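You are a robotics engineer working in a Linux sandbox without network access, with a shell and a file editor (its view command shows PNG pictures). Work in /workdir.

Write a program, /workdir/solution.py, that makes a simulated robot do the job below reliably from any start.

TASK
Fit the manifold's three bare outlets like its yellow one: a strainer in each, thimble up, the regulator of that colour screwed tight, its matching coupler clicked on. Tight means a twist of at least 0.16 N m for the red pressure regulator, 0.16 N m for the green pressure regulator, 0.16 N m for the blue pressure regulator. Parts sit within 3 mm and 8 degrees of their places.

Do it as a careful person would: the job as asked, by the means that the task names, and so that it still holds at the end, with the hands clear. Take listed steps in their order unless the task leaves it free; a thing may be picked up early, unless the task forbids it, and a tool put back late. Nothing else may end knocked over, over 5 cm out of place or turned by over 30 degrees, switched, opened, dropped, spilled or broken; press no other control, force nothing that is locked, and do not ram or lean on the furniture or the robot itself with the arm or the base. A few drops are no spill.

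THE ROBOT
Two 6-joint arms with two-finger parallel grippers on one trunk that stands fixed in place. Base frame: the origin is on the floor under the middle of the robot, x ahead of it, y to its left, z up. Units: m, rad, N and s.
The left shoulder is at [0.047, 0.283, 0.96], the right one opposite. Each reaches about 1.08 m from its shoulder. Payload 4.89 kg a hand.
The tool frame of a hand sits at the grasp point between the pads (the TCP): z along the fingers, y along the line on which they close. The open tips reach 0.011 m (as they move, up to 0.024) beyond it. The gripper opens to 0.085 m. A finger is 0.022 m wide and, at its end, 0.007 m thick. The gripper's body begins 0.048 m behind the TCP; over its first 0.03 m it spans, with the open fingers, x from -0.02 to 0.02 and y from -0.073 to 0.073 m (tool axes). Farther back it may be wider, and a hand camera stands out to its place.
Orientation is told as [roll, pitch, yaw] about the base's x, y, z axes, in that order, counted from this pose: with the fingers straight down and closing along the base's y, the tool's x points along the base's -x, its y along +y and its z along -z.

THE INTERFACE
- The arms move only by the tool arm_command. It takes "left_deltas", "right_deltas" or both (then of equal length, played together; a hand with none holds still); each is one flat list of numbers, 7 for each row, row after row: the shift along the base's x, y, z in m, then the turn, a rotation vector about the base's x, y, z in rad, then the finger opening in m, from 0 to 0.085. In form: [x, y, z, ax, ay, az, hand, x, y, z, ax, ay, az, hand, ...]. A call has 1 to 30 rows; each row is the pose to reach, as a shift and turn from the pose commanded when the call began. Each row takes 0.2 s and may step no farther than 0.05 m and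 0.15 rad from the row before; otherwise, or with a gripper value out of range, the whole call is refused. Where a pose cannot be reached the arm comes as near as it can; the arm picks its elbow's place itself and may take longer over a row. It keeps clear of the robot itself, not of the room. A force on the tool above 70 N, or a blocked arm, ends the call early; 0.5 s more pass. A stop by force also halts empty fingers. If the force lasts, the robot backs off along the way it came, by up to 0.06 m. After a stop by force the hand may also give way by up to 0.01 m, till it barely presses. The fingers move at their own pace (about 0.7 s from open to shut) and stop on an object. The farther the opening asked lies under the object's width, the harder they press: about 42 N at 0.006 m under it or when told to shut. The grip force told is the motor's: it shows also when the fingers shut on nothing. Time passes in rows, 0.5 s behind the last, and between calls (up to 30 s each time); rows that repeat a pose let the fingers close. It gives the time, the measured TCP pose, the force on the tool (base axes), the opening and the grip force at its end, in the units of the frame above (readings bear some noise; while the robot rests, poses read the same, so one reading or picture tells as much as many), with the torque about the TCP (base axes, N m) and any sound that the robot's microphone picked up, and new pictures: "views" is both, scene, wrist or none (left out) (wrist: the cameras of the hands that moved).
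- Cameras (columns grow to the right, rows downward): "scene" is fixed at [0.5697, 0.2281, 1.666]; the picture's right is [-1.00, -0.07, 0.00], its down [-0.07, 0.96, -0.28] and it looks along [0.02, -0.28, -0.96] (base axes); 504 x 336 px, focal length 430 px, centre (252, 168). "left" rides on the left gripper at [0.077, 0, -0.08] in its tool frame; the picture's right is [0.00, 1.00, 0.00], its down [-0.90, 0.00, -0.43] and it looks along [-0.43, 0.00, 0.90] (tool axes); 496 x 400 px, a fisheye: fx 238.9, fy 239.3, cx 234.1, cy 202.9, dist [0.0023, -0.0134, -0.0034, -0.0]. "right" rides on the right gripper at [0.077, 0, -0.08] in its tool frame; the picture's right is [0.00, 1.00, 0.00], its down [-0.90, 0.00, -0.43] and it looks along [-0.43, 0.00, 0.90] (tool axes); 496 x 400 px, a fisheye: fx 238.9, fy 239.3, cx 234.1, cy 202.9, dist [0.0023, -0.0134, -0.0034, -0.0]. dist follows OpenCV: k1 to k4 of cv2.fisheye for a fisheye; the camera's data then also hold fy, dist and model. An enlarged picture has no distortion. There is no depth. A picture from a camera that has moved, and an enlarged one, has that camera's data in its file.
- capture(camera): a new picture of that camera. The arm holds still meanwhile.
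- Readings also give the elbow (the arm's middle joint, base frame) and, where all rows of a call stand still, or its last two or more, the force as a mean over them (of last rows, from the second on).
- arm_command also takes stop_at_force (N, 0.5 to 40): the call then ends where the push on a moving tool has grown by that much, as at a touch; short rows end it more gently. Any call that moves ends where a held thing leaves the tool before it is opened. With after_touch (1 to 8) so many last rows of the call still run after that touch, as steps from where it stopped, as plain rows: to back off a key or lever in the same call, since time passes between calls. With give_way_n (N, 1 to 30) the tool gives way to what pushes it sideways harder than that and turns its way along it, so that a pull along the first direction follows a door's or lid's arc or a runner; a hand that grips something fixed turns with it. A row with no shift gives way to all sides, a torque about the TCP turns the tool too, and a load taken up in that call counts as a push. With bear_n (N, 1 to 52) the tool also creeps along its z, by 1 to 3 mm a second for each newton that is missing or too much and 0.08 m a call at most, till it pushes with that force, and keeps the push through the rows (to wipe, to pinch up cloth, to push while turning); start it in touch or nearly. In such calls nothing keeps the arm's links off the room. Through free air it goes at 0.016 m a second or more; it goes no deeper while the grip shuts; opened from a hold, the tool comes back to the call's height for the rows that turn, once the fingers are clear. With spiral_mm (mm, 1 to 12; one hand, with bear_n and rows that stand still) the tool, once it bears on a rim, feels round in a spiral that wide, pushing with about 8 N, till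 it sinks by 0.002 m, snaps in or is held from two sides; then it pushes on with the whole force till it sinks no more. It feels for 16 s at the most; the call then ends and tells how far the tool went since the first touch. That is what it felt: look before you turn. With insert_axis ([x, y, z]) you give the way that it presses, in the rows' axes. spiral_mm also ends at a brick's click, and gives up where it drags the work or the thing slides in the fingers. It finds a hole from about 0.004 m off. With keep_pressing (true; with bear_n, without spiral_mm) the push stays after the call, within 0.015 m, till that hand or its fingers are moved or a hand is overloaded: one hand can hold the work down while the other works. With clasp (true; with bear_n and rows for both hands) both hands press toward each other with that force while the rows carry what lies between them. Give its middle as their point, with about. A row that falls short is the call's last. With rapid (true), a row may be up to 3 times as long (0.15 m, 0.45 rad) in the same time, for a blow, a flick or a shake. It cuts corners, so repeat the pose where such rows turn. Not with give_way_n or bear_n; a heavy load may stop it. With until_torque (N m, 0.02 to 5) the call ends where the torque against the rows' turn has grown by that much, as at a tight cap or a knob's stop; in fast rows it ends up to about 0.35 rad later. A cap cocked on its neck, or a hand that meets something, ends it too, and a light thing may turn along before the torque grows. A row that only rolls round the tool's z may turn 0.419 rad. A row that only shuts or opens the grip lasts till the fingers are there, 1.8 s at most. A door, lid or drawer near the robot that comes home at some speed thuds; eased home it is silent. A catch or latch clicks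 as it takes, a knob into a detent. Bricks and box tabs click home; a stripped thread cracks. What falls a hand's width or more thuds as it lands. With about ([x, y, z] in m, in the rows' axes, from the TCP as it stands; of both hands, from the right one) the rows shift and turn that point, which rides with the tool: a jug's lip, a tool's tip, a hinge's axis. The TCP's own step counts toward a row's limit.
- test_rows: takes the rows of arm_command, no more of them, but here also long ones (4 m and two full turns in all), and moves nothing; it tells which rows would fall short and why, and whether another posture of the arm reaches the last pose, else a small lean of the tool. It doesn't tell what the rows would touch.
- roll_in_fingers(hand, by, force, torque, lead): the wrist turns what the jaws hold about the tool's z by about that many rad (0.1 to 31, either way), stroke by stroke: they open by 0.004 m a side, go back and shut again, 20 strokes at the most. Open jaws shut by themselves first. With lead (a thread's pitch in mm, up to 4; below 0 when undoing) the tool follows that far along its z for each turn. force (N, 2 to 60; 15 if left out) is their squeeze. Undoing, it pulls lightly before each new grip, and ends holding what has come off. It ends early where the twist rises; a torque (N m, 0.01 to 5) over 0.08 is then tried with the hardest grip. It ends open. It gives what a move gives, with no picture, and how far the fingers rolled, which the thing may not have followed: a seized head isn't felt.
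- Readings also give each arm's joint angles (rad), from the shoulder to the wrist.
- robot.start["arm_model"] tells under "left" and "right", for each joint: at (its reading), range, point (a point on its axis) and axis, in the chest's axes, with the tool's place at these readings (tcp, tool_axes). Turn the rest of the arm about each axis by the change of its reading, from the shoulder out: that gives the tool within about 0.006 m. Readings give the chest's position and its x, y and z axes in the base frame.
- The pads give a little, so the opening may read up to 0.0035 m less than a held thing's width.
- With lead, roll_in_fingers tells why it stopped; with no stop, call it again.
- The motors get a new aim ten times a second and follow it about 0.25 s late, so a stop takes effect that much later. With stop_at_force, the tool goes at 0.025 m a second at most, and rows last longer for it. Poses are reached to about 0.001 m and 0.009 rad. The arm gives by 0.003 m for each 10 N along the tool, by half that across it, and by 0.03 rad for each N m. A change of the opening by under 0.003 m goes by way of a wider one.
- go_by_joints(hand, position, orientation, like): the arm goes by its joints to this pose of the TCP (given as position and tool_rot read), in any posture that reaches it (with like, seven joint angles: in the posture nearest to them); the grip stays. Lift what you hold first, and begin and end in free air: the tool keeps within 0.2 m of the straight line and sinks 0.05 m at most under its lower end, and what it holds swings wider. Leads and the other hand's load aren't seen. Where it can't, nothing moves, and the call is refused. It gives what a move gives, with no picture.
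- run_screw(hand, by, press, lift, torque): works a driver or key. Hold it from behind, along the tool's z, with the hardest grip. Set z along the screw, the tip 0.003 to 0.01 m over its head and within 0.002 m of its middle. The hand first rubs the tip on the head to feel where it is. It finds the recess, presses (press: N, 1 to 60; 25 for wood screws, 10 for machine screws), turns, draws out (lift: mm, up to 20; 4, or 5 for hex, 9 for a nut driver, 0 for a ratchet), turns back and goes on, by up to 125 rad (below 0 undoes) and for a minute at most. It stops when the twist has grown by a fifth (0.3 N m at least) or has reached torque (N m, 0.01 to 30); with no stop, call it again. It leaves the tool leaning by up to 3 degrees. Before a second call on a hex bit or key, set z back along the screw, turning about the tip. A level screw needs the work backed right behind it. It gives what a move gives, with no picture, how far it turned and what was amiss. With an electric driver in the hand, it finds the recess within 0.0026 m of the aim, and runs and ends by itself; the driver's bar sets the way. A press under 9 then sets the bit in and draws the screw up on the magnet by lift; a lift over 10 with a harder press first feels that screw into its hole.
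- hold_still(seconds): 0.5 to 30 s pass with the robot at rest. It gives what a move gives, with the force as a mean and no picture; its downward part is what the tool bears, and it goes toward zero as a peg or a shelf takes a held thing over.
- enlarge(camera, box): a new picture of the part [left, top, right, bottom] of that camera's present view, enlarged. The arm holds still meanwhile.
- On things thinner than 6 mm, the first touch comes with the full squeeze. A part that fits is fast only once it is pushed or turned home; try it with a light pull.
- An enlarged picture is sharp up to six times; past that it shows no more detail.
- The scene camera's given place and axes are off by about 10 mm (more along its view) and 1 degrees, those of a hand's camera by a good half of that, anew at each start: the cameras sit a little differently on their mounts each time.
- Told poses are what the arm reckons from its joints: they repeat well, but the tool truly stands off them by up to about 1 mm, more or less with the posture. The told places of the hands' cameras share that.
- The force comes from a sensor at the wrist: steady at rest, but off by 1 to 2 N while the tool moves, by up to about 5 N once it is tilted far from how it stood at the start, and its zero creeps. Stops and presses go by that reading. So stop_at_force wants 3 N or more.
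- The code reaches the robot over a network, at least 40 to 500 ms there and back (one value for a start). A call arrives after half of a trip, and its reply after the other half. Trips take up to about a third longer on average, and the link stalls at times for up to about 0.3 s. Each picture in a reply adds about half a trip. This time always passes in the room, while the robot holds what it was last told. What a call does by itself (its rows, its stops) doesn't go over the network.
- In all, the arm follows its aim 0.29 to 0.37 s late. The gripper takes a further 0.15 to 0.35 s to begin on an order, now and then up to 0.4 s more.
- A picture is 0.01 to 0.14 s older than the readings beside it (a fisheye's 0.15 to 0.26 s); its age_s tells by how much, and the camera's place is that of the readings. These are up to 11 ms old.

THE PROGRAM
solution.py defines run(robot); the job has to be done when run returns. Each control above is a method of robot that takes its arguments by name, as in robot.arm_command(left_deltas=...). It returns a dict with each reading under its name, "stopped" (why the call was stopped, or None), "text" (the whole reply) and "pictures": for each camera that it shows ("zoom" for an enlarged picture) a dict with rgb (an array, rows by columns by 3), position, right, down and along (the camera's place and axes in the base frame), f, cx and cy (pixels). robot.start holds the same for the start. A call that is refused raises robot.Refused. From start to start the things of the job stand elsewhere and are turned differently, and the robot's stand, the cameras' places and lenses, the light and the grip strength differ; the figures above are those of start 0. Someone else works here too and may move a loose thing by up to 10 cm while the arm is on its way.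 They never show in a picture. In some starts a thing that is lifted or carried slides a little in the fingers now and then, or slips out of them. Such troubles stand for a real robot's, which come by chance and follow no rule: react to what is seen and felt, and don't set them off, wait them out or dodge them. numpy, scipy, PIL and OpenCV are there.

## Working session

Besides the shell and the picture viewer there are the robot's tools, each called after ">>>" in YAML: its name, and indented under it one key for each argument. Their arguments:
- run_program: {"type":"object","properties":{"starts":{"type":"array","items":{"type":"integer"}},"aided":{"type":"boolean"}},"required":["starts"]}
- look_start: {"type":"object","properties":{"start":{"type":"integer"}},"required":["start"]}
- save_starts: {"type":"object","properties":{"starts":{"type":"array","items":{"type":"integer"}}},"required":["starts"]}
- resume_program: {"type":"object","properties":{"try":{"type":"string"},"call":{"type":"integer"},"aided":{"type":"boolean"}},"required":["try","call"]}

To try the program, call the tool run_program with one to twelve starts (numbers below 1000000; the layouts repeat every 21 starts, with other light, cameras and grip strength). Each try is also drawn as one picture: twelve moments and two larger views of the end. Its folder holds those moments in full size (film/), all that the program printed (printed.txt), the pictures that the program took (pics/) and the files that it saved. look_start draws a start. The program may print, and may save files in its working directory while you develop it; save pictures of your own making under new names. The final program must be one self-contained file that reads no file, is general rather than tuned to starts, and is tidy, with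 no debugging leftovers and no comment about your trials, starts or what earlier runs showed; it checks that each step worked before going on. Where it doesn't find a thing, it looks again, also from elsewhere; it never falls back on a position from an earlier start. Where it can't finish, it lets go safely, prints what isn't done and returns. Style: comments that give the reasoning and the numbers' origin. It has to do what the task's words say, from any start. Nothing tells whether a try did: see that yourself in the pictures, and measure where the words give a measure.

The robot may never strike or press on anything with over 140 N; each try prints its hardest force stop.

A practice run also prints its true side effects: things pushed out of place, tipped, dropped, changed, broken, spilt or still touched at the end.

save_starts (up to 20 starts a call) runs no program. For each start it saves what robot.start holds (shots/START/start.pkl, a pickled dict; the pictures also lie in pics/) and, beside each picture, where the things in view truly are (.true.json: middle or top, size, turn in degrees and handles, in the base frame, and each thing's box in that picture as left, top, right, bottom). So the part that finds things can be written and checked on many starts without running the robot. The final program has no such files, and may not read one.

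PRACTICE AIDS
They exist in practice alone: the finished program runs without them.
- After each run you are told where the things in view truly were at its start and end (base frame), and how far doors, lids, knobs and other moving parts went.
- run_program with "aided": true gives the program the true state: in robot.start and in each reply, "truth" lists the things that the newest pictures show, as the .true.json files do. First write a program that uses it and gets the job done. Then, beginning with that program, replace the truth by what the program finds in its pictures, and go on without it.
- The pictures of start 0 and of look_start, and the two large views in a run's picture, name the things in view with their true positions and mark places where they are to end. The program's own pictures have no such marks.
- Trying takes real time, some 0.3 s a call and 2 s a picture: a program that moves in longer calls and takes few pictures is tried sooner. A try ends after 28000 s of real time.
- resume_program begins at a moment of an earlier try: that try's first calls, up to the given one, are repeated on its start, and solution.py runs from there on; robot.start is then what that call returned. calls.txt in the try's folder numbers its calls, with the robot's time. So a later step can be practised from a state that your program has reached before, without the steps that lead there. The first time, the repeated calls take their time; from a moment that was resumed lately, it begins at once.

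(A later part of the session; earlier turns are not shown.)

```bash
cd /workdir; ls runs/018_start0 | head -30; wc runs/018_start0/printed.txt; grep -n -v "^ *\[" runs/018_start0/printed.txt | head -150 | cut -c1-220
```

```text
calls.txt
film
film.png
pics
printed.txt
solution.py
state.pkl
v0007_0.jpg
v0009_1.jpg
v0011_2.jpg
v0013_3.jpg
v0015_4.jpg
v0017_5.jpg
v0020_11.jpg
v0021_6.jpg
v0022_7.jpg
v0023_8.jpg
v0024_9.jpg
v0025_10.jpg
v0026_12.jpg
v0029_13.jpg
v0030_14.jpg
v0034_15.jpg
v0036_16.jpg
v0038_17.jpg
v0040_18.jpg
v0042_19.jpg
v0044_20.jpg
v0047_25.jpg
v0048_21.jpg
  1145  27449 183732 runs/018_start0/printed.txt
110:stroke 5.200197645429213 5.200197645429213 -0.019814224801292413 -0.009939131606886038 [ 0.16 -0.3   0.19] 16.0 [ 0.7746 -0.0454  0.8241]
113:stroke 5.202193645426546 10.40239129085576 0.040338810719952364 0.009907301669082585 [-2.62 -2.89  0.35] 16.0 [ 0.7747 -0.0451  0.8228]
116:stroke 5.202193645426546 15.604584936282308 0.02244385423259218 2.0844887084641575e-05 [-2.13 -2.67  0.94] 15.2 [ 0.774  -0.045   0.8219]
119:stroke 3.0001936454265463 18.604778581708853 -0.17998085017017926 6.149726024012009e-05 [ 0.3 -0.7  0.5] 15.8 [ 0.7751 -0.0453  0.8212]
121:stroke 0.018193645426546556 18.6229722271354 -0.1797834661537868 -0.009979782125374244 [ 0.6 -0.8  1.3] 11.7 [ 0.7749 -0.0452  0.821 ]
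123:stroke 0.022187645412546253 18.645159872547946 -0.1804078398004151 0.020099409981034558 [-0.9  1.1  0.5] 12.4 [ 0.7749 -0.0453  0.8208]
125:stroke 0.005193645426546212 18.650353517974494 -0.15980404248768337 -0.009990254643533418 [ 0.4 -0.7  0.1] 11.6 [ 0.7749 -0.0453  0.8208]
127:stroke 0.00919364542654666 18.65954716340104 -0.2100848048445235 -0.010101825441588866 [0.  0.5 0.5] 11.6 [ 0.7748 -0.0452  0.8207]
129:stroke 0.010193645426546105 18.669740808827587 -0.15012419169888844 -0.019929475356131605 [-0.4  0.1  0.8] 12.0 [ 0.7748 -0.0452  0.8207]
131:stroke 0.02218964542387969 18.691930454251466 -0.2101691130180822 -0.010028828715242352 [-0.9  0.4  1. ] 12.3 [ 0.7747 -0.045   0.8207]
133:stroke 0.01719364542654578 18.70912409967801 -0.21027853668418564 1.1799716202756244e-05 [-0.7  0.3  0.9] 11.7 [ 0.7749 -0.0453  0.8208]
135:stroke 0.010193645426546105 18.719317745104558 -0.21017780706388028 -0.010009289993454866 [-0.6  0.1  0.9] 12.0 [ 0.7748 -0.0452  0.8208]
137:stroke 0.03619364542654635 18.755511390531105 -0.21019853668418562 -0.040061813386601475 [-0.7  0.3  0. ] 12.2 [ 0.7747 -0.0451  0.8208]
139:stroke 0.021193645426546226 18.77670503595765 -0.19021884325700317 -0.010172768019294502 [-0.5  0.5  0.3] 11.7 [ 0.7749 -0.0453  0.8208]
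141:stroke 0.013193645426546663 18.789898681384198 -0.19004769058921003 0.010068036797068346 [-0.1  0.3  0.8] 11.4 [ 0.7749 -0.0452  0.8208]
143:stroke 0.005193645426545768 18.795092326810742 -0.1900734620785831 1.4434498529719979e-05 [-0.3 -0.1  0.5] 11.6 [ 0.7749 -0.0452  0.8208]
145:stroke 0.019193645426546446 18.81428597223729 -0.1799365379214169 2.0282462842740608e-05 [0.3 0.1 0.4] 11.6 [ 0.7748 -0.0452  0.8206]
147:stroke 0.015197645429213313 18.829483617666504 -0.20009057633389657 -0.009904363770526144 [-0.2  0.1  0.3] 11.8 [ 0.775  -0.0454  0.8205]
149:stroke 0.008189645423879455 18.837673263090384 -0.18972273653348148 1.611057413962086e-05 [ 0.7 -1.   0.2] 11.7 [ 0.7746 -0.0448  0.8208]
151:stroke 0.022193645426547004 18.85986690851693 -0.23010449827170598 -0.020018145924061065 [-0.2  0.3  1.1] 12.4 [ 0.7746 -0.0449  0.8205]
153:stroke 0.034195645428880095 18.894062553945812 -0.2099721561243812 0.00011325221308135172 [ 0.  -0.4  0.5] 12.0 [ 0.7749 -0.0452  0.8213]
155:stroke 0.01219964542554619 18.90626219937136 -0.16002465155811474 0.009974234622252847 [-0.1  0.4  0.5] 11.9 [ 0.775  -0.0453  0.821 ]
157:stroke 0.01019764542921342 18.91645984480057 -0.1700804230474878 3.722685238477631e-05 [-0.3  0.   0.8] 11.6 [ 0.7749 -0.0452  0.8211]
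159:stroke 0.02919364542654579 18.945653490227116 -0.17004288574468654 -0.010056626000993047 [-0.1 -0.2  0.5] 12.4 [ 0.775  -0.0453  0.8208]
161:stroke 0.010189645423880123 18.955843135650994 -0.17999103619312287 -0.01015837848055138 [0.1 0.4 0.9] 11.5 [ 0.7749 -0.0453  0.8209]
163:stroke 0.010189645423879679 18.966032781074873 -0.17007449827170598 0.019950853064473088 [-0.2  0.3  0.4] 12.1 [ 0.7749 -0.0452  0.8206]
165:stroke 0.006193645426546546 18.972226426501418 -0.1898547721079887 -0.009913612302433652 [ 0.3 -0.5  0.8] 12.2 [ 0.7749 -0.0453  0.8205]
167:stroke 0.020193645426546336 18.992420071927963 -0.20003072962030535 -0.02000885876857863 [-0.1  0.2  0.9] 11.7 [ 0.7749 -0.0451  0.8205]
169:stroke 0.018209645469211555 19.010629717397176 -0.19008407522421816 -0.010001366229138883 [0.1 0.3 0.3] 12.0 [ 0.7747 -0.0449  0.8204]
171:stroke 0.022193645426546116 19.032823362823724 -0.2000121561243812 -0.009997195787582649 [ 0.  -0.4  0.6] 12.1 [ 0.775  -0.0453  0.8214]
173:stroke 0.027201645415880105 19.060025008239602 -0.19997319231750407 -3.3446961037485314e-05 [0.1 0.  1. ] 11.9 [ 0.7749 -0.0452  0.8206]
175:stroke 0.012199645425546635 19.07222465366515 -0.2097646106711725 -0.010023939092956862 [-1.6  0.8  1. ] 12.1 [ 0.7746 -0.0446  0.8206]
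177:stroke 0.020193645426546336 19.092418299091694 -0.22979465563331844 -0.009968800320148236 [ 0.8 -0.3  0.6] 11.9 [ 0.775  -0.0452  0.8207]
179:stroke 0.01519764542921287 19.10761594452091 -0.19977939092956865 -0.010111346811803782 [ 0.5 -1.1  1.1] 11.0 [ 0.7748 -0.045   0.8208]
181:stroke 0.020193645426546336 19.127809589947454 -0.17953704878224389 -0.009955671551234628 [ 0.7 -1.8  0.3] 12.5 [ 0.7747 -0.0449  0.821 ]
183:stroke 0.0011936454265462082 19.129003235374 -0.17002057633389658 0.030046568367603388 [-0.2  0.1  0.8] 12.0 [ 0.7747 -0.0449  0.821 ]
185:stroke 0.02719964542554676 19.156202880799547 -0.17995823418657178 5.097610112047048e-05 [ 0.  -0.6  1.1] 12.5 [ 0.7749 -0.0452  0.8208]
187:stroke 0.03419364542654657 19.190396526226095 -0.20971619861206459 -0.00011371551422556747 [ 0.4 -1.1  0.9] 12.2 [ 0.7747 -0.0449  0.8205]
189:stroke 0.016193645426546333 19.206590171652643 -0.1799660780621906 8.914818624869737e-05 [ 0.  -0.2  0.6] 12.4 [ 0.7748 -0.0451  0.8204]
191:stroke 0.008193645426546325 19.214783817079187 -0.1500204230474878 -0.01001808990608273 [-0.3  0.   1.6] 12.1 [ 0.7751 -0.045   0.8215]
193:stroke 0.027193645426546453 19.241977462505734 -0.1896478479508225 -0.019990400567594487 [ 0.9 -0.3  1.1] 12.5 [ 0.7749 -0.0453  0.8203]
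195:stroke 0.014193645426546997 19.256171107932282 -0.1595892008314214 0.0101471361312613 [-0.2 -1.5  1.3] 12.2 [ 0.7747 -0.0449  0.8212]
197:stroke 0.008193645426546325 19.264364753358826 -0.17966200691317613 0.019976558139122583 [ 0.8 -1.2  0.8] 11.9 [ 0.7748 -0.0451  0.8211]
199:stroke 0.017193645426546666 19.28155839878537 -0.20010157571528095 -0.010010063337495198 [-0.7  0.2  1.1] 12.2 [ 0.7747 -0.045   0.8211]
201:stroke 0.027193645426546453 19.308752044211918 -0.22991973023892098 0.0001057661927878955 [0.4 0.1 0.5] 11.8 [ 0.7751 -0.0451  0.8211]
203:stroke 0.014193645426546997 19.322945689638466 -0.1899586940457981 -6.11706379813269e-05 [ 0.3 -0.3  0.5] 11.6 [ 0.7752 -0.0453  0.821 ]
205:stroke 0.015193645426546443 19.338139335065012 -0.19995534844188528 -0.010052913732260265 [ 0.1 -0.4  0.8] 12.1 [ 0.7749 -0.0451  0.821 ]
207:stroke 0.0251976454292131 19.363336980494225 -0.22003680768249592 -0.010010355593137699 [-0.1  0.   1. ] 12.6 [ 0.775  -0.0453  0.8209]
209:stroke 0.02018364545488005 19.383520625949103 -0.22993400975114855 0.020299068480486106 [ 0.7 -1.7  1.1] 11.7 [ 0.775  -0.0451  0.8211]
211:stroke 0.008193645426546325 19.391714271375648 -0.1899963518984733 -0.010169124848483809 [ 0.5 -1.   0.8] 11.5 [ 0.7752 -0.0454  0.8215]
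213:stroke 0.02919364542654579 19.420907916802193 -0.20003372776445844 0.000238910501437644 [-1.6  0.5  1.1] 12.1 [ 0.7748 -0.0449  0.8206]
215:stroke 0.02719364542654601 19.44810156222874 -0.2299534620785831 -0.009901663584941456 [-0.3 -0.1  0.5] 13.2 [ 0.7746 -0.0449  0.8206]
217:stroke 0.020197645429213207 19.468299207657953 -0.21997319231750406 0.02016120174561429 [0.1 0.  1.1] 11.9 [ 0.7749 -0.0452  0.8204]
219:stroke 0.02219364542654656 19.4904928530845 -0.19971023702454427 -0.00013299711919673052 [-0.1 -1.1  1.1] 11.6 [ 0.7747 -0.045   0.8206]
221:stroke 0.02018964542387991 19.51068249850838 -0.1899676251161404 0.0002847539413753919 [ 0.5 -1.7  1. ] 11.9 [ 0.775  -0.0451  0.8206]
223:stroke 0.026195645425879377 19.53687814393426 -0.1592318127398252 0.0006728584038890901 [-0.8 -0.9  0.9] 9.0 [ 0.7745 -0.0445  0.8208]
225:stroke 0.00819364542654677 19.545071789360808 -0.19989215612438122 0.010260398544662784 [ 0.  -0.4  0.9] 12.4 [ 0.7747 -0.0449  0.8208]
227:stroke 0.036189645423879035 19.581261434784686 -0.20024461474637625 -0.019991522985626235 [-0.7  0.1  1.2] 10.8 [ 0.7751 -0.0453  0.8207]
229:stroke 0.01019364542654655 19.591455080211233 -0.1899721561243812 0.00017017209979839653 [ 0.  -0.4  0.9] 12.0 [ 0.7749 -0.0452  0.8206]
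231:stroke 0.015185645389213409 19.606640725600446 -0.17979881459567204 0.0003397790909767082 [ 0.7 -1.2  1.5] 11.8 [ 0.7749 -0.0451  0.8208]
233:stroke 0.024190645430045787 19.630831371030492 -0.18959269564653927 0.0006495624670727362 [-0.8 -0.6  1.2] 11.7 [ 0.7746 -0.0447  0.8209]
235:stroke 0.027199645440546316 19.65803101647104 -0.209917347204654 -3.085487630952191e-05 [-0.9 -0.2  1.4] 12.0 [ 0.7747 -0.0449  0.8209]
237:stroke 0.010185645389212628 19.668216661860253 -0.19993227667425514 -0.009933947255675146 [ 0.4 -1.3  0.8] 11.8 [ 0.775  -0.0452  0.8208]
239:stroke 0.020193645426545892 19.688410307286798 -0.18003342934204827 0.0004429517947205774 [ 0.  -1.1  0.9] 12.8 [ 0.775  -0.0451  0.8209]
241:stroke 0.010193645426546993 19.698603952713345 -0.19979677494596115 0.0007184251279204845 [ 0.2 -1.   0.4] 12.5 [ 0.7747 -0.0446  0.8209]
243:stroke 0.006193645426546546 19.70479759813989 -0.18996550172829405 -0.01987450070215803 [ 0.2 -0.3  0.6] 11.7 [ 0.7747 -0.0447  0.8208]
245:stroke 0.006189645423879675 19.71098724356377 -0.17999838747298055 -0.009914739413105098 [ 0.1 -0.5  0.8] 12.1 [ 0.7749 -0.0446  0.8207]
247:stroke 0.006193645426546546 19.717180888990317 -0.19001623134859938 7.411752896694754e-05 [ 0.1 -0.1  1.1] 12.1 [ 0.7748 -0.0446  0.8208]
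249:stroke 0.02019364542654678 19.737374534416865 -0.18005854075938932 -0.019955934596742272 [ 0.2 -0.4  1.1] 12.3 [ 0.7751 -0.0449  0.8206]
251:stroke 0.006193645426546546 19.74356817984341 -0.20002288574468655 -0.010025115463204419 [-0.1 -0.2  1. ] 11.9 [ 0.7751 -0.0449  0.8207]
253:stroke 0.017195645428879303 19.760763825272292 -0.21002665439608714 -2.7570798055445992e-05 [-0.2 -0.1  0.3] 8.8 [ 0.7751 -0.045   0.8206]
255:stroke 0.012193645426546773 19.772957470698838 -0.1799813059542019 -0.020053407718846922 [-0.3  0.3  1. ] 11.7 [ 0.7752 -0.0451  0.8205]
257:stroke 0.03119964544054632 19.804157116139386 -0.19001473529625018 0.010016268553188084 [-0.3 -0.8  1. ] 11.9 [ 0.775  -0.0449  0.8207]
259:stroke 0.013193645426545775 19.817350761565933 -0.20000984671359123 1.6060907043137646e-05 [-0.1 -0.1  0.9] 11.9 [ 0.7749 -0.0451  0.8207]
261:stroke 0.006193645426546102 19.82354440699248 -0.19976361944019555 3.5618202964287497e-06 [ 0.7 -0.7  0.4] 11.8 [ 0.775  -0.0453  0.8208]
263:stroke 0.012193645426546773 19.835738052419025 -0.16966385238953613 0.01001597261637173 [-0.3 -1.1  1.9] 12.4 [ 0.7747 -0.0448  0.8209]
265:stroke 0.029193645426546233 19.86493169784557 -0.1899660780621906 0.00011563663699421995 [ 0.  -0.2  1.4] 11.9 [ 0.7748 -0.045   0.8207]
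267:stroke 0.018193645426546556 19.883125343272116 -0.20001680768249594 -0.01998609666448496 [-0.1  0.   1.2] 11.6 [ 0.7749 -0.0451  0.8208]
269:stroke 0.004193645426546322 19.887318988698663 -0.1900826119084038 -0.01013661556141697 [-0.6  0.6  1.1] 11.7 [ 0.7749 -0.045   0.8208]
271:stroke 0.01919364542654689 19.90651263412521 -0.1698113100294056 -1.685836105825747e-05 [ 0.6 -0.4  0.9] 12.4 [ 0.7749 -0.0452  0.8208]
273:stroke 0.012189645423879902 19.91870227954909 -0.15013580422590786 -4.888582658957299e-07 [-0.5  0.6  1.3] 11.9 [ 0.7748 -0.045   0.8208]
275:stroke 0.015193645426546443 19.933895924975637 -0.18996230941078995 0.020019649099501994 [ 0.1 -0.3  1.1] 11.4 [ 0.7749 -0.0451  0.8207]
277:stroke 0.02419364542654634 19.958089570402183 -0.17017999592479632 -0.030001901073327408 [-0.9  0.7  0.8] 12.6 [ 0.7748 -0.045   0.8205]
279:stroke 0.007193645426546436 19.96528321582873 -0.15997246269719873 1.2453100824078093e-05 [ 0.2 -0.2  1.1] 12.2 [ 0.7749 -0.045   0.8216]
281:stroke 0.01019364542654655 19.975476861255277 -0.21014099938138436 -0.019989246269719874 [-0.5  0.1  1. ] 11.7 [ 0.7749 -0.0452  0.8204]
283:stroke 0.017193645426546222 19.992670506681822 -0.20999361536499186 -0.020021507460560254 [-0.2  0.   0.8] 12.1 [ 0.7749 -0.0449  0.8215]
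285:stroke 0.036193645426545906 20.02886415210837 -0.23987580830111155 -0.03002965706579517 [ 0.4 -0.1  0.4] 12.8 [ 0.7748 -0.0452  0.8204]
287:stroke 0.02219364542654656 20.051057797534916 -0.16004899654341195 -0.010004320243216253 [-0.4  0.6  0.7] 11.4 [ 0.775  -0.0451  0.8211]
289:stroke 0.013193645426546219 20.064251442961464 -0.22000769058921005 -0.019980581237631526 [-0.1  0.3  0.8] 11.7 [ 0.775  -0.0451  0.8209]
291:stroke 0.026193645426546563 20.09044508838801 -0.24997623134859936 -0.040025335571857126 [ 0.1 -0.1  0.1] 12.2 [ 0.775  -0.0452  0.8209]
293:stroke 0.019193645426546002 20.109638733814556 -0.20031187821289478 -0.010070846306070863 [-1.4  1.1  0.7] 11.3 [ 0.7749 -0.0451  0.8208]
295:stroke 0.018193645426546556 20.127832379241102 -0.20996927037969465 -0.0199898471211116 [ 0.1 -0.2  0.7] 11.5 [ 0.775  -0.0453  0.8208]
297:stroke 0.018193645426546556 20.14602602466765 -0.20972577556457678 -0.0199792579171869 [ 0.7 -1.1  1.2] 11.5 [ 0.7747 -0.0449  0.8208]
299:stroke 0.024195645425879153 20.17022167009353 -0.1997217371520971 7.857572995108578e-05 [ 1.2 -1.1  0.1] 12.5 [ 0.7749 -0.0451  0.8208]
301:stroke 0.009193645426546215 20.179415315520075 -0.19983361944019556 -0.010050058237335133 [ 0.7 -0.7  1. ] 12.2 [ 0.7749 -0.0451  0.821 ]
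303:stroke 0.031193645426546457 20.210608960946622 -0.2000539219378094 -0.020035396478900267 [0.  0.2 0.5] 12.3 [ 0.7747 -0.0449  0.8207]
305:stroke 0.022187645412546253 20.23279660635917 -0.19994565501470282 -0.029966312276923077 [ 0.3 -0.2  1.5] 12.3 [ 0.7748 -0.045   0.8207]
307:stroke 0.02519364542654623 20.257990251785717 -0.20995927037969467 7.295647269010719e-05 [ 0.1 -0.2  1.4] 11.5 [ 0.7749 -0.0452  0.8205]
309:stroke 0.03420364539821241 20.292193897183928 -0.18013188228809845 -0.009976089709657627 [-0.5  0.4  0.4] 12.8 [ 0.7746 -0.0449  0.8204]
311:stroke 0.02920164546387971 20.321395542647807 -0.2205118414011563 -0.010119500913253296 [-2.   0.8  1.3] 12.0 [ 0.775  -0.0452  0.821 ]
313:stroke 0.02619364542654612 20.347589188074352 -0.23009969342718248 -0.010046398305406844 [-0.2 -0.2  1.2] 12.2 [ 0.7751 -0.0453  0.821 ]
315:stroke 0.0102016454158802 20.35779083349023 -0.17969635189847333 0.02005057758461836 [ 0.5 -1.   0.6] 11.8 [ 0.7748 -0.0452  0.8209]
317:stroke 0.020187645412546917 20.37797847890278 -0.18972400567594488 5.0213785931530477e-05 [-0.2 -1.   0.8] 11.7 [ 0.7747 -0.0449  0.8209]
319:stroke 0.01719364542654578 20.395172124329324 -0.17975981397705643 -3.9797454015112756e-05 [ 0.2 -1.1  0.9] 12.0 [ 0.7748 -0.0452  0.8208]
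321:stroke 0.02219764542921343 20.417369769758537 -0.21993403841247966 -0.01008571098985028 [-0.5  0.   1.5] 11.4 [ 0.7749 -0.0448  0.8207]
323:stroke 0.012193645426545885 20.429563415185083 -0.20002157979048463 -0.019919095006242792 [ 0.2 -0.5  1.2] 11.8 [ 0.775  -0.0449  0.8207]
325:stroke 0.027193645426546453 20.45675706061163 -0.25006577148937303 -0.00999420517286204 [-0.2 -0.4  0.5] 12.6 [ 0.7751 -0.045   0.8207]
327:stroke 0.013193645426546219 20.469950706038176 -0.1902224258854602 -0.02010807272277457 [-0.4 -0.5  1. ] 11.3 [ 0.7752 -0.0452  0.8205]
329:stroke 0.006193645426546546 20.476144351464722 -0.17976111993125835 -0.010177058841280598 [-0.1 -0.8  1.5] 12.1 [ 0.7747 -0.0447  0.8205]
331:stroke 0.010197645429213864 20.486341996893934 -0.18989704470704016 -0.019850659496247234 [-0.2 -1.1  0.9] 11.8 [ 0.7749 -0.0448  0.8206]
333:stroke 0.02419364542654634 20.51053564232048 -0.2199743449852972 -0.009827561988560858 [-0.3  0.2  1.5] 12.0 [ 0.7749 -0.0448  0.8205]
335:stroke 0.012193645426546329 20.522729287747026 -0.21001969342718246 -0.009968693019662096 [-0.2 -0.2  0.9] 10.9 [ 0.7749 -0.0451  0.8205]
337:stroke 0.020193645426546336 20.54292293317357 -0.20999938685436492 -0.019985025121440635 [-0.4 -0.4  1.6] 11.9 [ 0.7749 -0.045   0.8205]
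339:stroke 0.024193645426546784 20.567116578600118 -0.24004504186906772 -0.020026467178743162 [-0.1 -0.6  1.1] 12.2 [ 0.775  -0.0452  0.8204]
341:stroke 0.027193645426546897 20.594310224026664 -0.20000815044843634 -0.020164068030134884 [0.2 0.6 1.2] 11.2 [ 0.7749 -0.0451  0.821 ]
343:stroke 0.029189645423879806 20.623499869450544 -0.18996623134859936 0.010008323924390102 [ 0.1 -0.1  1.4] 12.8 [ 0.775  -0.0453  0.821 ]
345:stroke 0.011197645429212866 20.634697514879758 -0.20002376865140065 -0.01008431983569588 [-0.1  0.1  0.9] 12.5 [ 0.775  -0.0452  0.821 ]
347:stroke 0.012193645426546329 20.646891160306303 -0.2101678070638803 -0.00011872428088932185 [-0.6  0.1  1.5] 11.5 [ 0.7749 -0.0452  0.821 ]
349:stroke 0.00619364542654699 20.65308480573285 -0.1898847721079887 -0.020053689746008612 [ 0.3 -0.5  1.2] 11.9 [ 0.7749 -0.0452  0.821 ]
351:stroke 0.006193645426546102 20.659278451159395 -0.18006273245827775 -0.03005059450050987 [-0.2 -0.3  1.2] 11.9 [ 0.775  -0.0452  0.821 ]
353:stroke 0.010189645423880567 20.669468096583277 -0.19008403841247967 -0.02006698996794429 [-0.5  0.   1.4] 11.4 [ 0.7749 -0.0451  0.821 ]
355:stroke 0.038193645426546574 20.707661742009822 -0.2300848048445235 -2.2370527049042624e-06 [0.  0.5 1. ] 12.0 [ 0.7748 -0.045   0.8209]
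357:stroke 0.013193645426545775 20.72085538743637 -0.15003342934204827 -0.019980397490366113 [ 0.  -1.1  0.6] 11.3 [ 0.775  -0.0452  0.8209]
359:stroke 0.024195645428879864 20.74505103286525 -0.23017987945012605 -0.019961098083471174 [-0.4  0.9  1.1] 12.4 [ 0.7748 -0.045   0.8209]
361:stroke 0.027193645426546453 20.772244678291795 -0.2199093909295686 -0.010011428147647864 [ 0.5 -1.1  1.1] 11.0 [ 0.7751 -0.0454  0.8209]
363:stroke 0.010193645426546993 20.782438323718342 -0.1600212732176671 -0.009977587953202896 [ 0.  -0.7  1.3] 11.8 [ 0.775  -0.0449  0.8207]
365:stroke 0.031193645426546457 20.81363196914489 -0.2099656550147028 0.009998209908332585 [ 0.3 -0.2  1. ] 11.4 [ 0.7749 -0.045   0.8205]
367:stroke 0.029193645426546233 20.842825614571435 -0.25997246269719876 -0.029889753702119447 [ 0.2 -0.2  0.9] 13.0 [ 0.775  -0.0451  0.8204]
369:stroke 0.024193645426546784 20.86701925999798 -0.21015364810152667 -0.030081882063512675 [-0.5  1.   1.3] 11.9 [ 0.7749 -0.0451  0.8212]
371:stroke 0.03219964542554665 20.899218905423528 -0.22002534844188526 -0.02999844571031569 [ 0.1 -0.4  1.6] 10.6 [ 0.7751 -0.0452  0.8206]
373:stroke 0.012189645423879458 20.91140855084741 -0.20010130595420192 -0.0301468411777501 [-0.3  0.3  1.5] 11.6 [ 0.775  -0.0453  0.8215]
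375:stroke 0.026197645429213434 20.937606196276622 -0.21006723072998373 -0.04006611810475173 [-0.4  0.   1.5] 12.3 [ 0.7749 -0.0451  0.8206]
377:stroke 0.013193645426546219 20.95079984170317 -0.2299593909295686 -0.029958183508009467 [ 0.5 -1.1  0.9] 11.5 [ 0.7751 -0.0453  0.8206]
379:stroke 0.017197645429213093 20.967997487132383 -0.15990954421597742 -0.02979880683929451 [ 0.6 -1.   0.7] 11.7 [ 0.7748 -0.0448  0.8205]
381:stroke 0.026193645426546563 20.994191132558928 -0.2198756182029643 -0.03990388838623386 [-0.3 -0.5  1.3] 11.4 [ 0.7748 -0.0448  0.8205]
383:stroke 0.031193645426546457 21.025384777985476 -0.2499995401407737 -0.01990108785499036 [-0.3 -0.3  1. ] 12.2 [ 0.7749 -0.045   0.8204]
385:stroke 0.02419364542654634 21.049578423412022 -0.22980404248768338 -0.009963235633718695 [ 0.4 -0.7  0.8] 10.8 [ 0.7749 -0.0453  0.8213]
387:stroke 0.0321936454265459 21.081772068838568 -0.22993850394765084 -0.030074014289014347 [-0.4 -0.7  1.4] 11.6 [ 0.7749 -0.0449  0.8212]
389:stroke 0.01719364542654578 21.098965714265113 -0.22002288574468654 -0.009951184519475312 [-0.1 -0.2  1.3] 11.3 [ 0.775  -0.0451  0.8212]
391:stroke 0.029209645469212564 21.128175359734325 -0.21990242588546022 -0.010008259743693479 [-0.4 -0.5  1.3] 12.1 [ 0.7748 -0.0449  0.8211]
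393:stroke 0.03320364539821208 21.161379005132538 -0.23001157979048462 -0.02983359223832224 [ 0.2 -0.5  1.1] 12.0 [ 0.7751 -0.0452  0.821 ]
395:stroke 0.020193645426546336 21.181572650559083 -0.20971358670366075 0.00015030761244405776 [ 1.  -1.7  1.4] 12.1 [ 0.7749 -0.0451  0.8211]
397:stroke 0.02219364542654656 21.20376629598563 -0.1998938564647398 -0.009591010396745243 [ 0.6 -1.8  2. ] 12.2 [ 0.7748 -0.0446  0.8212]
399:stroke 0.02920164541587944 21.232967941401512 -0.21000692415716618 -0.009794868153858027 [-0.6 -0.2  1.4] 8.8 [ 0.7748 -0.045   0.8202]
401:stroke 0.014193645426546553 21.247161586828057 -0.15993808090016304 -0.02989761105171186 [-0.1 -0.7  1.2] 11.4 [ 0.7749 -0.0448  0.8209]
403:stroke 0.013193645426546219 21.260355232254604 -0.21003692823236988 -0.019986813597696735 [ 0.3 -0.9  0.7] 12.5 [ 0.775  -0.0449  0.8209]
405:stroke 0.02419364542654634 21.28454887768115 -0.24986553854003254 -3.992106644728308e-05 [0.8 0.  0.8] 12.5 [ 0.7751 -0.0451  0.8208]
407:stroke 0.010193645426546105 21.294742523107697 -0.20002461882157993 -0.02006279090670815 [ 0.2 -0.6  1.1] 10.9 [ 0.7752 -0.0455  0.8205]
409:stroke 0.031193645426546013 21.32593616853424 -0.20002492539439748 -0.0002467530981739504 [ 0.4 -0.4  1.5] 11.4 [ 0.775  -0.0449  0.8209]
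411:stroke 0.01719364542654578 21.343129813960786 -0.2299417330768934 -0.03001948045629166 [ 0.3 -0.4  1.1] 12.1 [ 0.7751 -0.0453  0.8207]
```

```bash
cd /workdir; grep -n "== \|TROUBLE" runs/018_start0/printed.txt | cut -c1-160 | head -60; echo; awk 'NR>1030' runs/018_start0/printed.txt | cut -c1-230 | head -120
```

```text
36:[  72.7 #58] === FIT red strainer [605.3 153.5 722.1] ax s0.71 -> green left cost 0.0 tilt 0.00 yaws 0.03 -0.03
37:[  72.7 #58] == pick ['left', 'red strainer [605.3 153.5 722.1] ax s0.71', np.float64(0.027932695873958496), 0.0]
42:[  85.3 #64] == insert ['left', 'green', np.float64(-0.028806354573451654)]
43:[  88.8 #65] == check_load ['left']
52:[ 103.7 #76] == inspect ['left', 'green']
54:[ 105.1 #78] === FIT red strainer [685.5 245.7 722.1] ax s0.77 -> red left cost 0.4 tilt 0.00 yaws 0.07 0.57
55:[ 105.1 #78] == pick ['left', 'red strainer [685.5 245.7 722.1] ax s0.77', np.float64(0.06609335771610217), 0.0]
60:[ 117.9 #84] == insert ['left', 'red', np.float64(0.5722605512866346)]
61:[ 122.1 #85] == check_load ['left']
69:[ 129.0 #91] == inspect ['left', 'red']
71:[ 130.3 #93] === FIT red strainer [741.5  17.  722.1] ax s0.64 -> blue left cost 7.5 tilt 0.10 yaws 0.03 0.03
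72:[ 130.3 #93] == pick ['left', 'red strainer [741.5  17.  722.1] ax s0.64', np.float64(0.02597125531323663), 0.1]
77:[ 141.9 #99] == insert ['left', 'blue', np.float64(0.026550109979113334)]
78:[ 145.1 #100] == check_load ['left']
87:[ 154.9 #108] == inspect ['left', 'blue']
89:[ 156.3 #110] === FIT green regulator [693.5 -44.3 722.1] ax s0.77 -> green left cost 0.0 tilt 0.00 yaws 0.06 -0.03
90:[ 156.3 #110] == pick ['left', 'green regulator [693.5 -44.3 722.1] ax s0.77', np.float64(0.05901398744173547), 0.0]
95:[ 167.0 #116] == insert ['left', 'green', np.float64(-0.028806354573451654)]
96:[ 169.6 #117] == check_load ['left']
104:[ 178.8 #124] == screw ['green']
552:[1816.6 #1208] == inspect ['left', 'green']
553:[1818.2 #1209] TROUBLE in inspect the left hand did not get there (None)
554:[1818.2 #1209] TROUBLE in fit the left hand did not get there (None)
556:[1818.2 #1209] == recover []
557:[1818.2 #1209] === FIT red regulator [ 617.4 -134.5  722.1] ax s0.70 -> red left cost 0.4 tilt 0.00 yaws 0.04 0.83
558:[1818.2 #1209] == pick ['left', 'red regulator [ 617.4 -134.5  722.1] ax s0.70', np.float64(0.03852038305082539), 0.0]
563:[1830.7 #1215] == insert ['left', 'red', np.float64(0.8322605512866343)]
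564:[1834.3 #1216] == check_load ['left']
572:[1845.1 #1224] == screw ['red']
865:[2948.0 #1941] == inspect ['left', 'red']
867:[2949.6 #1943] === FIT blue regulator [633.7  19.7 722.1] ax s0.66 -> blue left cost 0.6 tilt 0.10 yaws -0.03 0.03
868:[2949.6 #1943] == pick ['left', 'blue regulator [633.7  19.7 722.1] ax s0.66', np.float64(-0.026446121941292033), 0.1]
873:[2962.5 #1949] == insert ['left', 'blue', np.float64(0.026550109979113334)]
874:[2965.9 #1950] == check_load ['left']
882:[2980.2 #1960] == screw ['blue']
1009:[3491.0 #2262] == inspect ['right', 'blue']
1011:[3492.5 #2264] == search [(<<run_path>.Shape object at 0x7f7f63710910>, 'green'), array([0.6337, 0.0197, 0.7221])]
1060:[3628.7 #2359] == search [(<<run_path>.Shape object at 0x7f7f63710910>, 'green'), array([0.6337, 0.0197, 0.7221])]
1110:[3762.7 #2455] === FIT red coupler [690.7 170.5 722.1] ax s0.80 -> red right cost 0.3 tilt 0.00 yaws -0.31 0.01
1111:[3762.7 #2455] == pick ['right', 'red coupler [690.7 170.5 722.1] ax s0.80', np.float64(-0.31327780912216885), 0.0]
1116:[3776.2 #2461] == insert ['right', 'red', np.float64(0.009140557443514719)]
1117:[3780.0 #2462] == check_load ['right']
1125:[3788.9 #2469] == inspect ['right', 'red']
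1127:[3790.5 #2471] === FIT blue coupler [705.6 105.5 722.1] ax s0.76 -> blue right cost 0.8 tilt 0.10 yaws 0.52 -0.03
1128:[3790.5 #2471] == pick ['right', 'blue coupler [705.6 105.5 722.1] ax s0.76', np.float64(0.5215446554052889), 0.1]
1133:[3801.7 #2477] == insert ['right', 'blue', np.float64(-0.03287625241690209)]
1134:[3805.1 #2478] == check_load ['right']
1142:[3813.9 #2485] == inspect ['right', 'blue']

[3548.5 #2304] look right gc(621,-207); bc(706,106); rc(691,170)
[3559.4 #2308] look left gc(621,-207); bc(706,106); rc(691,170)
[3559.4 #2310]    exam pic 2310 red regulator [910.  331.3 722.1] ax s0.17 c0.45 d[-1.3 -4.3 -0. ] | red coupler [885.4 342.4 722.1] ax s0.18 c0.55 d[-2.6 -2.4  0. ] | red strainer [881.1 349.  722.1] ax s0.31 c0.71 d[-7.7  3.6 -0
[3559.4 #2311]    exam pic 2311 red regulator [988.2 283.2 722.1] ax s0.12 c0.33 d[ 2.6  1.5 -0. ] | red coupler [991.9 291.  722.1] ax s0.13 c0.39 d[ 0.5  0.4 -0. ] | red strainer [986.1 288.7 722.1] ax s0.20 c0.58 d[-7.9  4.5  0
[3559.4 #2312]    exam pic 2312 red regulator [993.5 212.9 722.1] ax s0.08 c0.35 d[-0.3 -7.8  0. ] | red coupler [998.4 219.  722.1] ax s0.14 c0.41 d[-7.7 -7.5  0. ] | red strainer [1000.5  225.5  722.1] ax s0.27 c0.59 d[-0.5 -1.6
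[3559.4 #2312] look left gc(621,-207); bc(706,106); rc(691,170)
[3570.4 #2316] look right gc(621,-207); bc(706,106); rc(691,170)
[3570.4 #2318]    exam pic 2318 red regulator [935.  -64.5 722.1] ax s0.03 c0.54 d[ 2.9 -1.1 -0. ] | red coupler [936.2 -53.7 722.1] ax s0.06 c0.65 d[ 1.2 -0.6 -0. ] | red strainer [932.4 -56.5 722.1] ax s0.15 c0.66 d[-0.3  0.6  0
[3570.4 #2318] look right gc(621,-207); bc(706,106); rc(691,170)
[3580.9 #2322] look left gc(621,-207); bc(706,106); rc(691,170)
[3580.9 #2324]    exam pic 2324 red regulator [983.3 291.7 722.1] ax s0.11 c0.46 d[-4.2 -3.4 -0. ] | red coupler [987.6 291.8 722.1] ax s0.16 c0.58 d[-3.2 -1.8  0. ] | red strainer [985.6 290.5 722.1] ax s0.22 c0.63 d[-0.4 -0.2 -0
[3580.9 #2324] look left gc(621,-207); bc(706,106); rc(691,170)
[3590.9 #2328] look right gc(621,-207); bc(706,106); rc(691,170)
[3590.9 #2329] look right gc(621,-207); bc(706,106); rc(691,170)
[3598.0 #2334]    exam pic 2334 blue regulator [ 451.5 -259.9  722.1] ax s0.18 c0.74 d[-5.1  9.4 -0. ] | blue coupler [ 437.5 -283.1  722.1] ax s0.10 c0.71 d[-9.7  7.8 -0. ]
[3598.0 #2334] look right gc(621,-207); bc(706,106); rc(691,170)
[3598.0 #2335] look right gc(621,-207); bc(706,106); rc(691,170)
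[3606.3 #2339] look left gc(621,-207); bc(706,106); rc(691,170)
[3606.3 #2340] look left gc(621,-207); bc(706,106); rc(691,170)
[3613.6 #2345]    exam pic 2345 blue regulator [ 461.5 -358.9  722.1] ax s0.13 c0.76 d[-0.4 -2.  -0. ] | blue coupler [ 439.2 -379.8  722.1] ax s0.06 c0.73 d[-0.6 -2.2  0. ]
[3613.6 #2346]    exam pic 2346 blue regulator [ 377.8 -331.1  722.1] ax s0.04 c0.55 d[ -8.8 -10.5  -0. ] | blue coupler [ 427.4 -341.9  722.1] ax s0.02 c0.60 d[10.9 -2.4 -0. ]
[3613.6 #2346] look right gc(621,-207); bc(706,106); rc(691,170)
[3613.6 #2347] look right gc(621,-207); bc(706,106); rc(691,170)
[3621.3 #2351] look left gc(621,-207); bc(706,106); rc(691,170)
[3621.3 #2353]    exam pic 2353 red regulator [840.5 396.8 722.1] ax s0.12 c0.39 d[-12.2   2.9   0. ] | red coupler [853.8 402.5 722.1] ax s0.12 c0.53 d[-3.6  6.6  0. ] | red strainer [858.4 404.9 722.1] ax s0.22 c0.62 d[-1.8  7.9
[3621.3 #2353] look left gc(621,-207); bc(706,106); rc(691,170)
[3628.7 #2358]    exam pic 2358 blue regulator [ 368.5 -447.3  722.1] ax s0.04 c0.60 d[-10.5 -10.4  -0. ] | blue coupler [ 350.4 -452.   722.1] ax s0.04 c0.56 d[-9.5 -3.9 -0. ]
[3628.7 #2358] look right gc(621,-207); bc(706,106); rc(691,170)
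[3628.7 #2359] look right gc(621,-207); bc(706,106); rc(691,170)
[3628.7 #2359] == search [(<<run_path>.Shape object at 0x7f7f63710910>, 'green'), array([0.6337, 0.0197, 0.7221])]
[3636.7 #2363] look left gc(621,-207); bc(706,106); rc(691,170)
[3636.7 #2364] look left gc(621,-207); bc(706,106); rc(691,170)
[3645.5 #2368] look right gc(621,-207); bc(706,106); rc(691,170)
[3645.5 #2369] look right gc(621,-207); bc(706,106); rc(691,170)
[3653.8 #2373] look left gc(621,-207); bc(706,106); rc(691,170)
[3653.8 #2375]    exam pic 2375 red regulator [970.2 281.5 722.1] ax s0.09 c0.33 d[ 0.4 -6.4 -0. ] | red coupler [975.9 285.8 722.1] ax s0.13 c0.42 d[-3.  -6.7 -0. ] | red strainer [983.  292.4 722.1] ax s0.18 c0.61 d[-2.5 -0.3 -0
[3653.8 #2375] look left gc(621,-207); bc(706,106); rc(691,170)
[3661.9 #2379] look right gc(621,-207); bc(706,106); rc(691,170)
[3661.9 #2380] look right gc(621,-207); bc(706,106); rc(691,170)
[3669.0 #2384] look left gc(621,-207); bc(706,106); rc(691,170)
[3669.0 #2386]    exam pic 2386 red regulator [849.  376.3 722.1] ax s0.11 c0.40 d[-7.7 -6.3  0. ] | red coupler [855.9 403.1 722.1] ax s0.15 c0.55 d[-0.7  6.1 -0. ] | red strainer [861.4 386.8 722.1] ax s0.19 c0.61 d[-1.3  4.  -0
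[3669.0 #2387]    exam pic 2387 red regulator [970.3 298.8 722.1] ax s0.11 c0.38 d[1.  3.9 0. ] | red coupler [985.  293.1 722.1] ax s0.12 c0.46 d[ 3.   2.4 -0. ] | red strainer [983.6 289.9 722.1] ax s0.17 c0.60 d[-2.3 -2.6 -0. ]
[3669.0 #2387] look left gc(621,-207); bc(706,106); rc(691,170)
[3676.4 #2392]    exam pic 2392 blue regulator [ 533.3 -499.6  722.1] ax s0.03 c0.59 d[-6.6 -7.2  0. ] | blue coupler [ 525.5 -505.9  722.1] ax s0.06 c0.49 d[-8.  -0.9 -0. ]
[3676.4 #2392] look right gc(621,-207); bc(706,106); rc(691,170)
[3676.4 #2393] look right gc(621,-207); bc(706,106); rc(691,170)
[3682.5 #2396] look right gc(621,-207); bc(706,106); rc(691,170)
[3682.5 #2398]    exam pic 2398 red regulator [ 932.3 -147.3  722.1] ax s0.03 c0.53 d[ 2.1 -4.7 -0. ] | red coupler [ 932.  -150.3  722.1] ax s0.04 c0.59 d[ 0.2 -1.6  0. ] | red strainer [ 928.9 -145.5  722.1] ax s0.10 c0.61 d[ 0.
[3682.5 #2399]    exam pic 2399 red regulator [960.5 114.7 722.1] ax s0.02 c0.56 d[3.2 5.9 0. ] | red coupler [967.4 120.9 722.1] ax s0.04 c0.63 d[ 1.6  0.8 -0. ] | red strainer [963.  117.4 722.1] ax s0.09 c0.65 d[ 0.2  0.8 -0. ]
[3682.5 #2399] look right gc(621,-207); bc(706,106); rc(691,170)
[3693.4 #2403] look left gc(621,-207); bc(706,106); rc(691,170)
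[3693.4 #2405]    exam pic 2405 red regulator [910.3 332.1 722.1] ax s0.15 c0.45 d[-0.7 -3.4  0. ] | red coupler [885.8 343.1 722.1] ax s0.16 c0.55 d[-2.4 -1.7  0. ] | red strainer [882.  348.4 722.1] ax s0.28 c0.70 d[-8.   3.5  0
[3693.4 #2406]    exam pic 2406 red regulator [988.4 283.8 722.1] ax s0.11 c0.33 d[ 3.5  2.9 -0. ] | red coupler [991.3 290.8 722.1] ax s0.12 c0.39 d[-0.3 -0.3 -0. ] | red strainer [985.7 288.8 722.1] ax s0.20 c0.58 d[-7.2  4.1  0
[3693.4 #2407]    exam pic 2407 red regulator [992.9 212.7 722.1] ax s0.08 c0.36 d[-0.7 -7.9 -0. ] | red coupler [999.3 218.7 722.1] ax s0.15 c0.41 d[-6.5 -8.3 -0. ] | red strainer [1000.6  225.5  722.1] ax s0.26 c0.59 d[-0.7 -1.8
[3693.4 #2407] look left gc(621,-207); bc(706,106); rc(691,170)
[3704.4 #2411] look right gc(621,-207); bc(706,106); rc(691,170)
[3704.4 #2413]    exam pic 2413 red regulator [935.  -65.6 722.1] ax s0.03 c0.54 d[ 3.1 -1.6 -0. ] | red coupler [936.1 -54.3 722.1] ax s0.06 c0.64 d[ 1.3 -0.5 -0. ] | red strainer [932.3 -57.1 722.1] ax s0.14 c0.66 d[0.5 0.4 0. ]
[3704.4 #2413] look right gc(621,-207); bc(706,106); rc(691,170)
[3714.9 #2417] look left gc(621,-207); bc(706,106); rc(691,170)
[3714.9 #2419]    exam pic 2419 red regulator [983.2 292.2 722.1] ax s0.09 c0.46 d[-4.2 -3.  -0. ] | red coupler [987.5 291.8 722.1] ax s0.17 c0.57 d[-3.3 -1.9  0. ] | red strainer [985.7 290.6 722.1] ax s0.22 c0.62 d[-0.2 -0.2  0
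[3714.9 #2419] look left gc(621,-207); bc(706,106); rc(691,170)
[3725.1 #2423] look right gc(621,-207); bc(706,106); rc(691,170)
[3725.1 #2424] look right gc(621,-207); bc(706,106); rc(691,170)
[3732.2 #2429]    exam pic 2429 blue regulator [ 451.7 -260.7  722.1] ax s0.18 c0.75 d[-6.8  6.   0. ] | blue coupler [ 438.2 -282.7  722.1] ax s0.09 c0.71 d[-10.8   6.6  -0. ]
[3732.2 #2429] look right gc(621,-207); bc(706,106); rc(691,170)
[3732.2 #2430] look right gc(621,-207); bc(706,106); rc(691,170)
[3740.5 #2434] look left gc(621,-207); bc(706,106); rc(691,170)
[3740.5 #2435] look left gc(621,-207); bc(706,106); rc(691,170)
[3747.8 #2440]    exam pic 2440 blue regulator [ 462.  -359.3  722.1] ax s0.13 c0.76 d[-1.4 -3.3 -0. ] | blue coupler [ 438.8 -380.1  722.1] ax s0.07 c0.73 d[-1.2 -1.7 -0. ]
[3747.8 #2441]    exam pic 2441 blue regulator [ 376.7 -331.4  722.1] ax s0.04 c0.56 d[-9.2 -9.9  0. ] | blue coupler [ 425.7 -348.2  722.1] ax s0.01 c0.60 d[ 9.9 -7.7  0. ]
[3747.8 #2441] look right gc(621,-207); bc(706,106); rc(691,170)
[3747.8 #2442] look right gc(621,-207); bc(706,106); rc(691,170)
[3755.4 #2446] look left gc(621,-207); bc(706,106); rc(691,170)
[3755.4 #2448]    exam pic 2448 red regulator [840.1 396.4 722.1] ax s0.10 c0.39 d[-12.6   2.5  -0. ] | red coupler [854.1 402.2 722.1] ax s0.17 c0.53 d[-4.3  5.8 -0. ] | red strainer [858.5 404.8 722.1] ax s0.17 c0.62 d[-1.6  7.8
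[3755.4 #2448] look left gc(621,-207); bc(706,106); rc(691,170)
[3762.7 #2453]    exam pic 2453 blue regulator [ 366.4 -447.9  722.1] ax s0.04 c0.61 d[-11.3 -10.4  -0. ] | blue coupler [ 349.3 -452.5  722.1] ax s0.04 c0.56 d[-9.3 -2.9 -0. ]
[3762.7 #2454]    exam pic 2454 blue regulator [ 363.2 -568.6  722.1] ax s0.10 c0.79 d[ 1.8 -1.5 -0. ] | blue coupler [ 339.6 -590.8  722.1] ax s0.11 c0.77 d[-10.3 -11.    0. ]
[3762.7 #2454] look right gc(621,-207); bc(706,106); rc(691,170)
[3762.7 #2455] look right gc(621,-207); bc(706,106); rc(691,170)
[3762.7 #2455] === FIT red coupler [690.7 170.5 722.1] ax s0.80 -> red right cost 0.3 tilt 0.00 yaws -0.31 0.01
[3762.7 #2455] == pick ['right', 'red coupler [690.7 170.5 722.1] ax s0.80', np.float64(-0.31327780912216885), 0.0]
[3768.4 #2457] look right gc(621,-207); bc(706,106); rc(691,170)
[3768.4 #2458]    close pic 2458 red coupler [690.9 170.  722.1] ax s0.86 c0.96 d[ 0.1 -0.5 -0. ]
[3774.3 #2460]     {'stop_at_force': 6} -> None [] [0.6911, 0.1701, 0.751] F [0.01, 0.34, 1.28] T [-0.04, 0.06, 0.01] w 0.0384 []
[3776.2 #2461]    held [ 0.2785  0.     29.02  ] [-0.003 -0.    -1.   ] w 0.0281 41.4
[3776.2 #2461] == insert ['right', 'red', np.float64(0.009140557443514719)]
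[3780.0 #2462] == check_load ['right']
[3780.0 #2463]    check_load pic 2463 red coupler [775.   26.2 873.3] ax s0.76 c0.95 d[ 0.5 -0.2 -0.1]
[3780.0 #2463]    held [-0.22   -0.1583 29.1608] [ 0.0016 -0.0061 -1.    ] w 0.0281
[3780.0 #2464]    close pic 2464 red regulator [775.2  26.4 778.1] ax s0.77 c0.93 d[ 0.1 -0.4 -0.8]
[3782.0 #2465]    settled [ 0.2526 -0.0979  0.2403  3.0396 -3.4098 -4.8693]
[3783.9 #2466]     {'stop_at_force': 6} -> stopped in row 6 (right hand) [] [0.7757, 0.0265, 0.861] F [0.6, 0.4, -3.6] T [-0.03, 0.03, -0.01] w 0.0281 []
[3787.2 #2468]     {'stop_at_force': 22} -> stopped in row 6 (right hand) ['heard: snap'] [0.7755, 0.027, 0.8524] F [0.1, 0.6, 1.2] T [-0.12, 0.09, 0.01] w 0.0281 []
[3787.2 #2468]    let go at red coupler [775.8  26.8 823.2] ax s0.76 F [0.1 0.6 1.2]
[3788.9 #2469] == inspect ['right', 'red']
[3790.5 #2471]    close pic 2471 red coupler [775.2  26.4 823.6] ax s0.72 c0.83 d[-0. -0.  0.]
[3790.5 #2471] === FIT blue coupler [705.6 105.5 722.1] ax s0.76 -> blue right cost 0.8 tilt 0.10 yaws 0.52 -0.03
[3790.5 #2471] == pick ['right', 'blue coupler [705.6 105.5 722.1] ax s0.76', np.float64(0.5215446554052889), 0.1]
[3794.1 #2473] look right gc(621,-207); bc(706,106)
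[3794.1 #2474]    close pic 2474 blue coupler [706.2 105.4 722.1] ax s0.74 c0.84 d[ 0.6 -0.1  0. ]
[3799.9 #2476]     {'stop_at_force': 6} -> None [] [0.7047, 0.1041, 0.7518] F [0.63, 0.42, 1.07] T [-0.02, 0.12, 0.03] w 0.0377 []
[3801.7 #2477]    held [ 1.1115  0.     29.8655] [-0.1028  0.004  -0.9947] w 0.0276 41.7
[3801.7 #2477] == insert ['right', 'blue', np.float64(-0.03287625241690209)]
[3805.1 #2478] == check_load ['right']
[3805.1 #2479]    check_load pic 2479 blue coupler [ 775.8 -117.3  873.5] ax s0.68 c0.94 d[ 0.1 -0.3  0.3]
[3805.1 #2479]    held [ 0.9713 -0.2742 29.6221] [-0.1007 -0.0019 -0.9949] w 0.0276
[3805.1 #2480]    close pic 2480 blue regulator [ 775.4 -117.6  778.4] ax s0.78 c0.94 d[-0.2 -0.1 -0.5]
[3807.1 #2481]    settled [ 0.1697 -0.1356 -0.1515  1.9926  0.049   2.3253]
[3808.9 #2482]     {'stop_at_force': 6} -> stopped in row 6 (right hand) [] [0.7736, -0.1171, 0.8621] F [1.3, 0.3, -2.6] T [0.01, 0.16, 0.01] w 0.0276 []
[3812.1 #2484]     {'stop_at_force': 22} -> stopped in row 6 (right hand) ['heard: snap'] [0.7734, -0.1172, 0.8531] F [-1.0, 0.7, 1.8] T [-0.16, 0.07, 0.0] w 0.0276 []
[3812.1 #2484]    let go at blue coupler [ 775.5 -117.4  823.5] ax s0.68 F [-1.   0.7  1.8]
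[3813.9 #2485] == inspect ['right', 'blue']
[3815.5 #2487]    close pic 2487 blue coupler [ 775.1 -117.5  823.6] ax s0.70 c0.83 d[-0.2  0.   0. ]
{'red': ['strainer', 'regulator', 'coupler'], 'green': ['strainer'], 'blue': ['strainer', 'regulator', 'coupler']}
[3819.9 #2488] end, real seconds 3859 cpu 30
```

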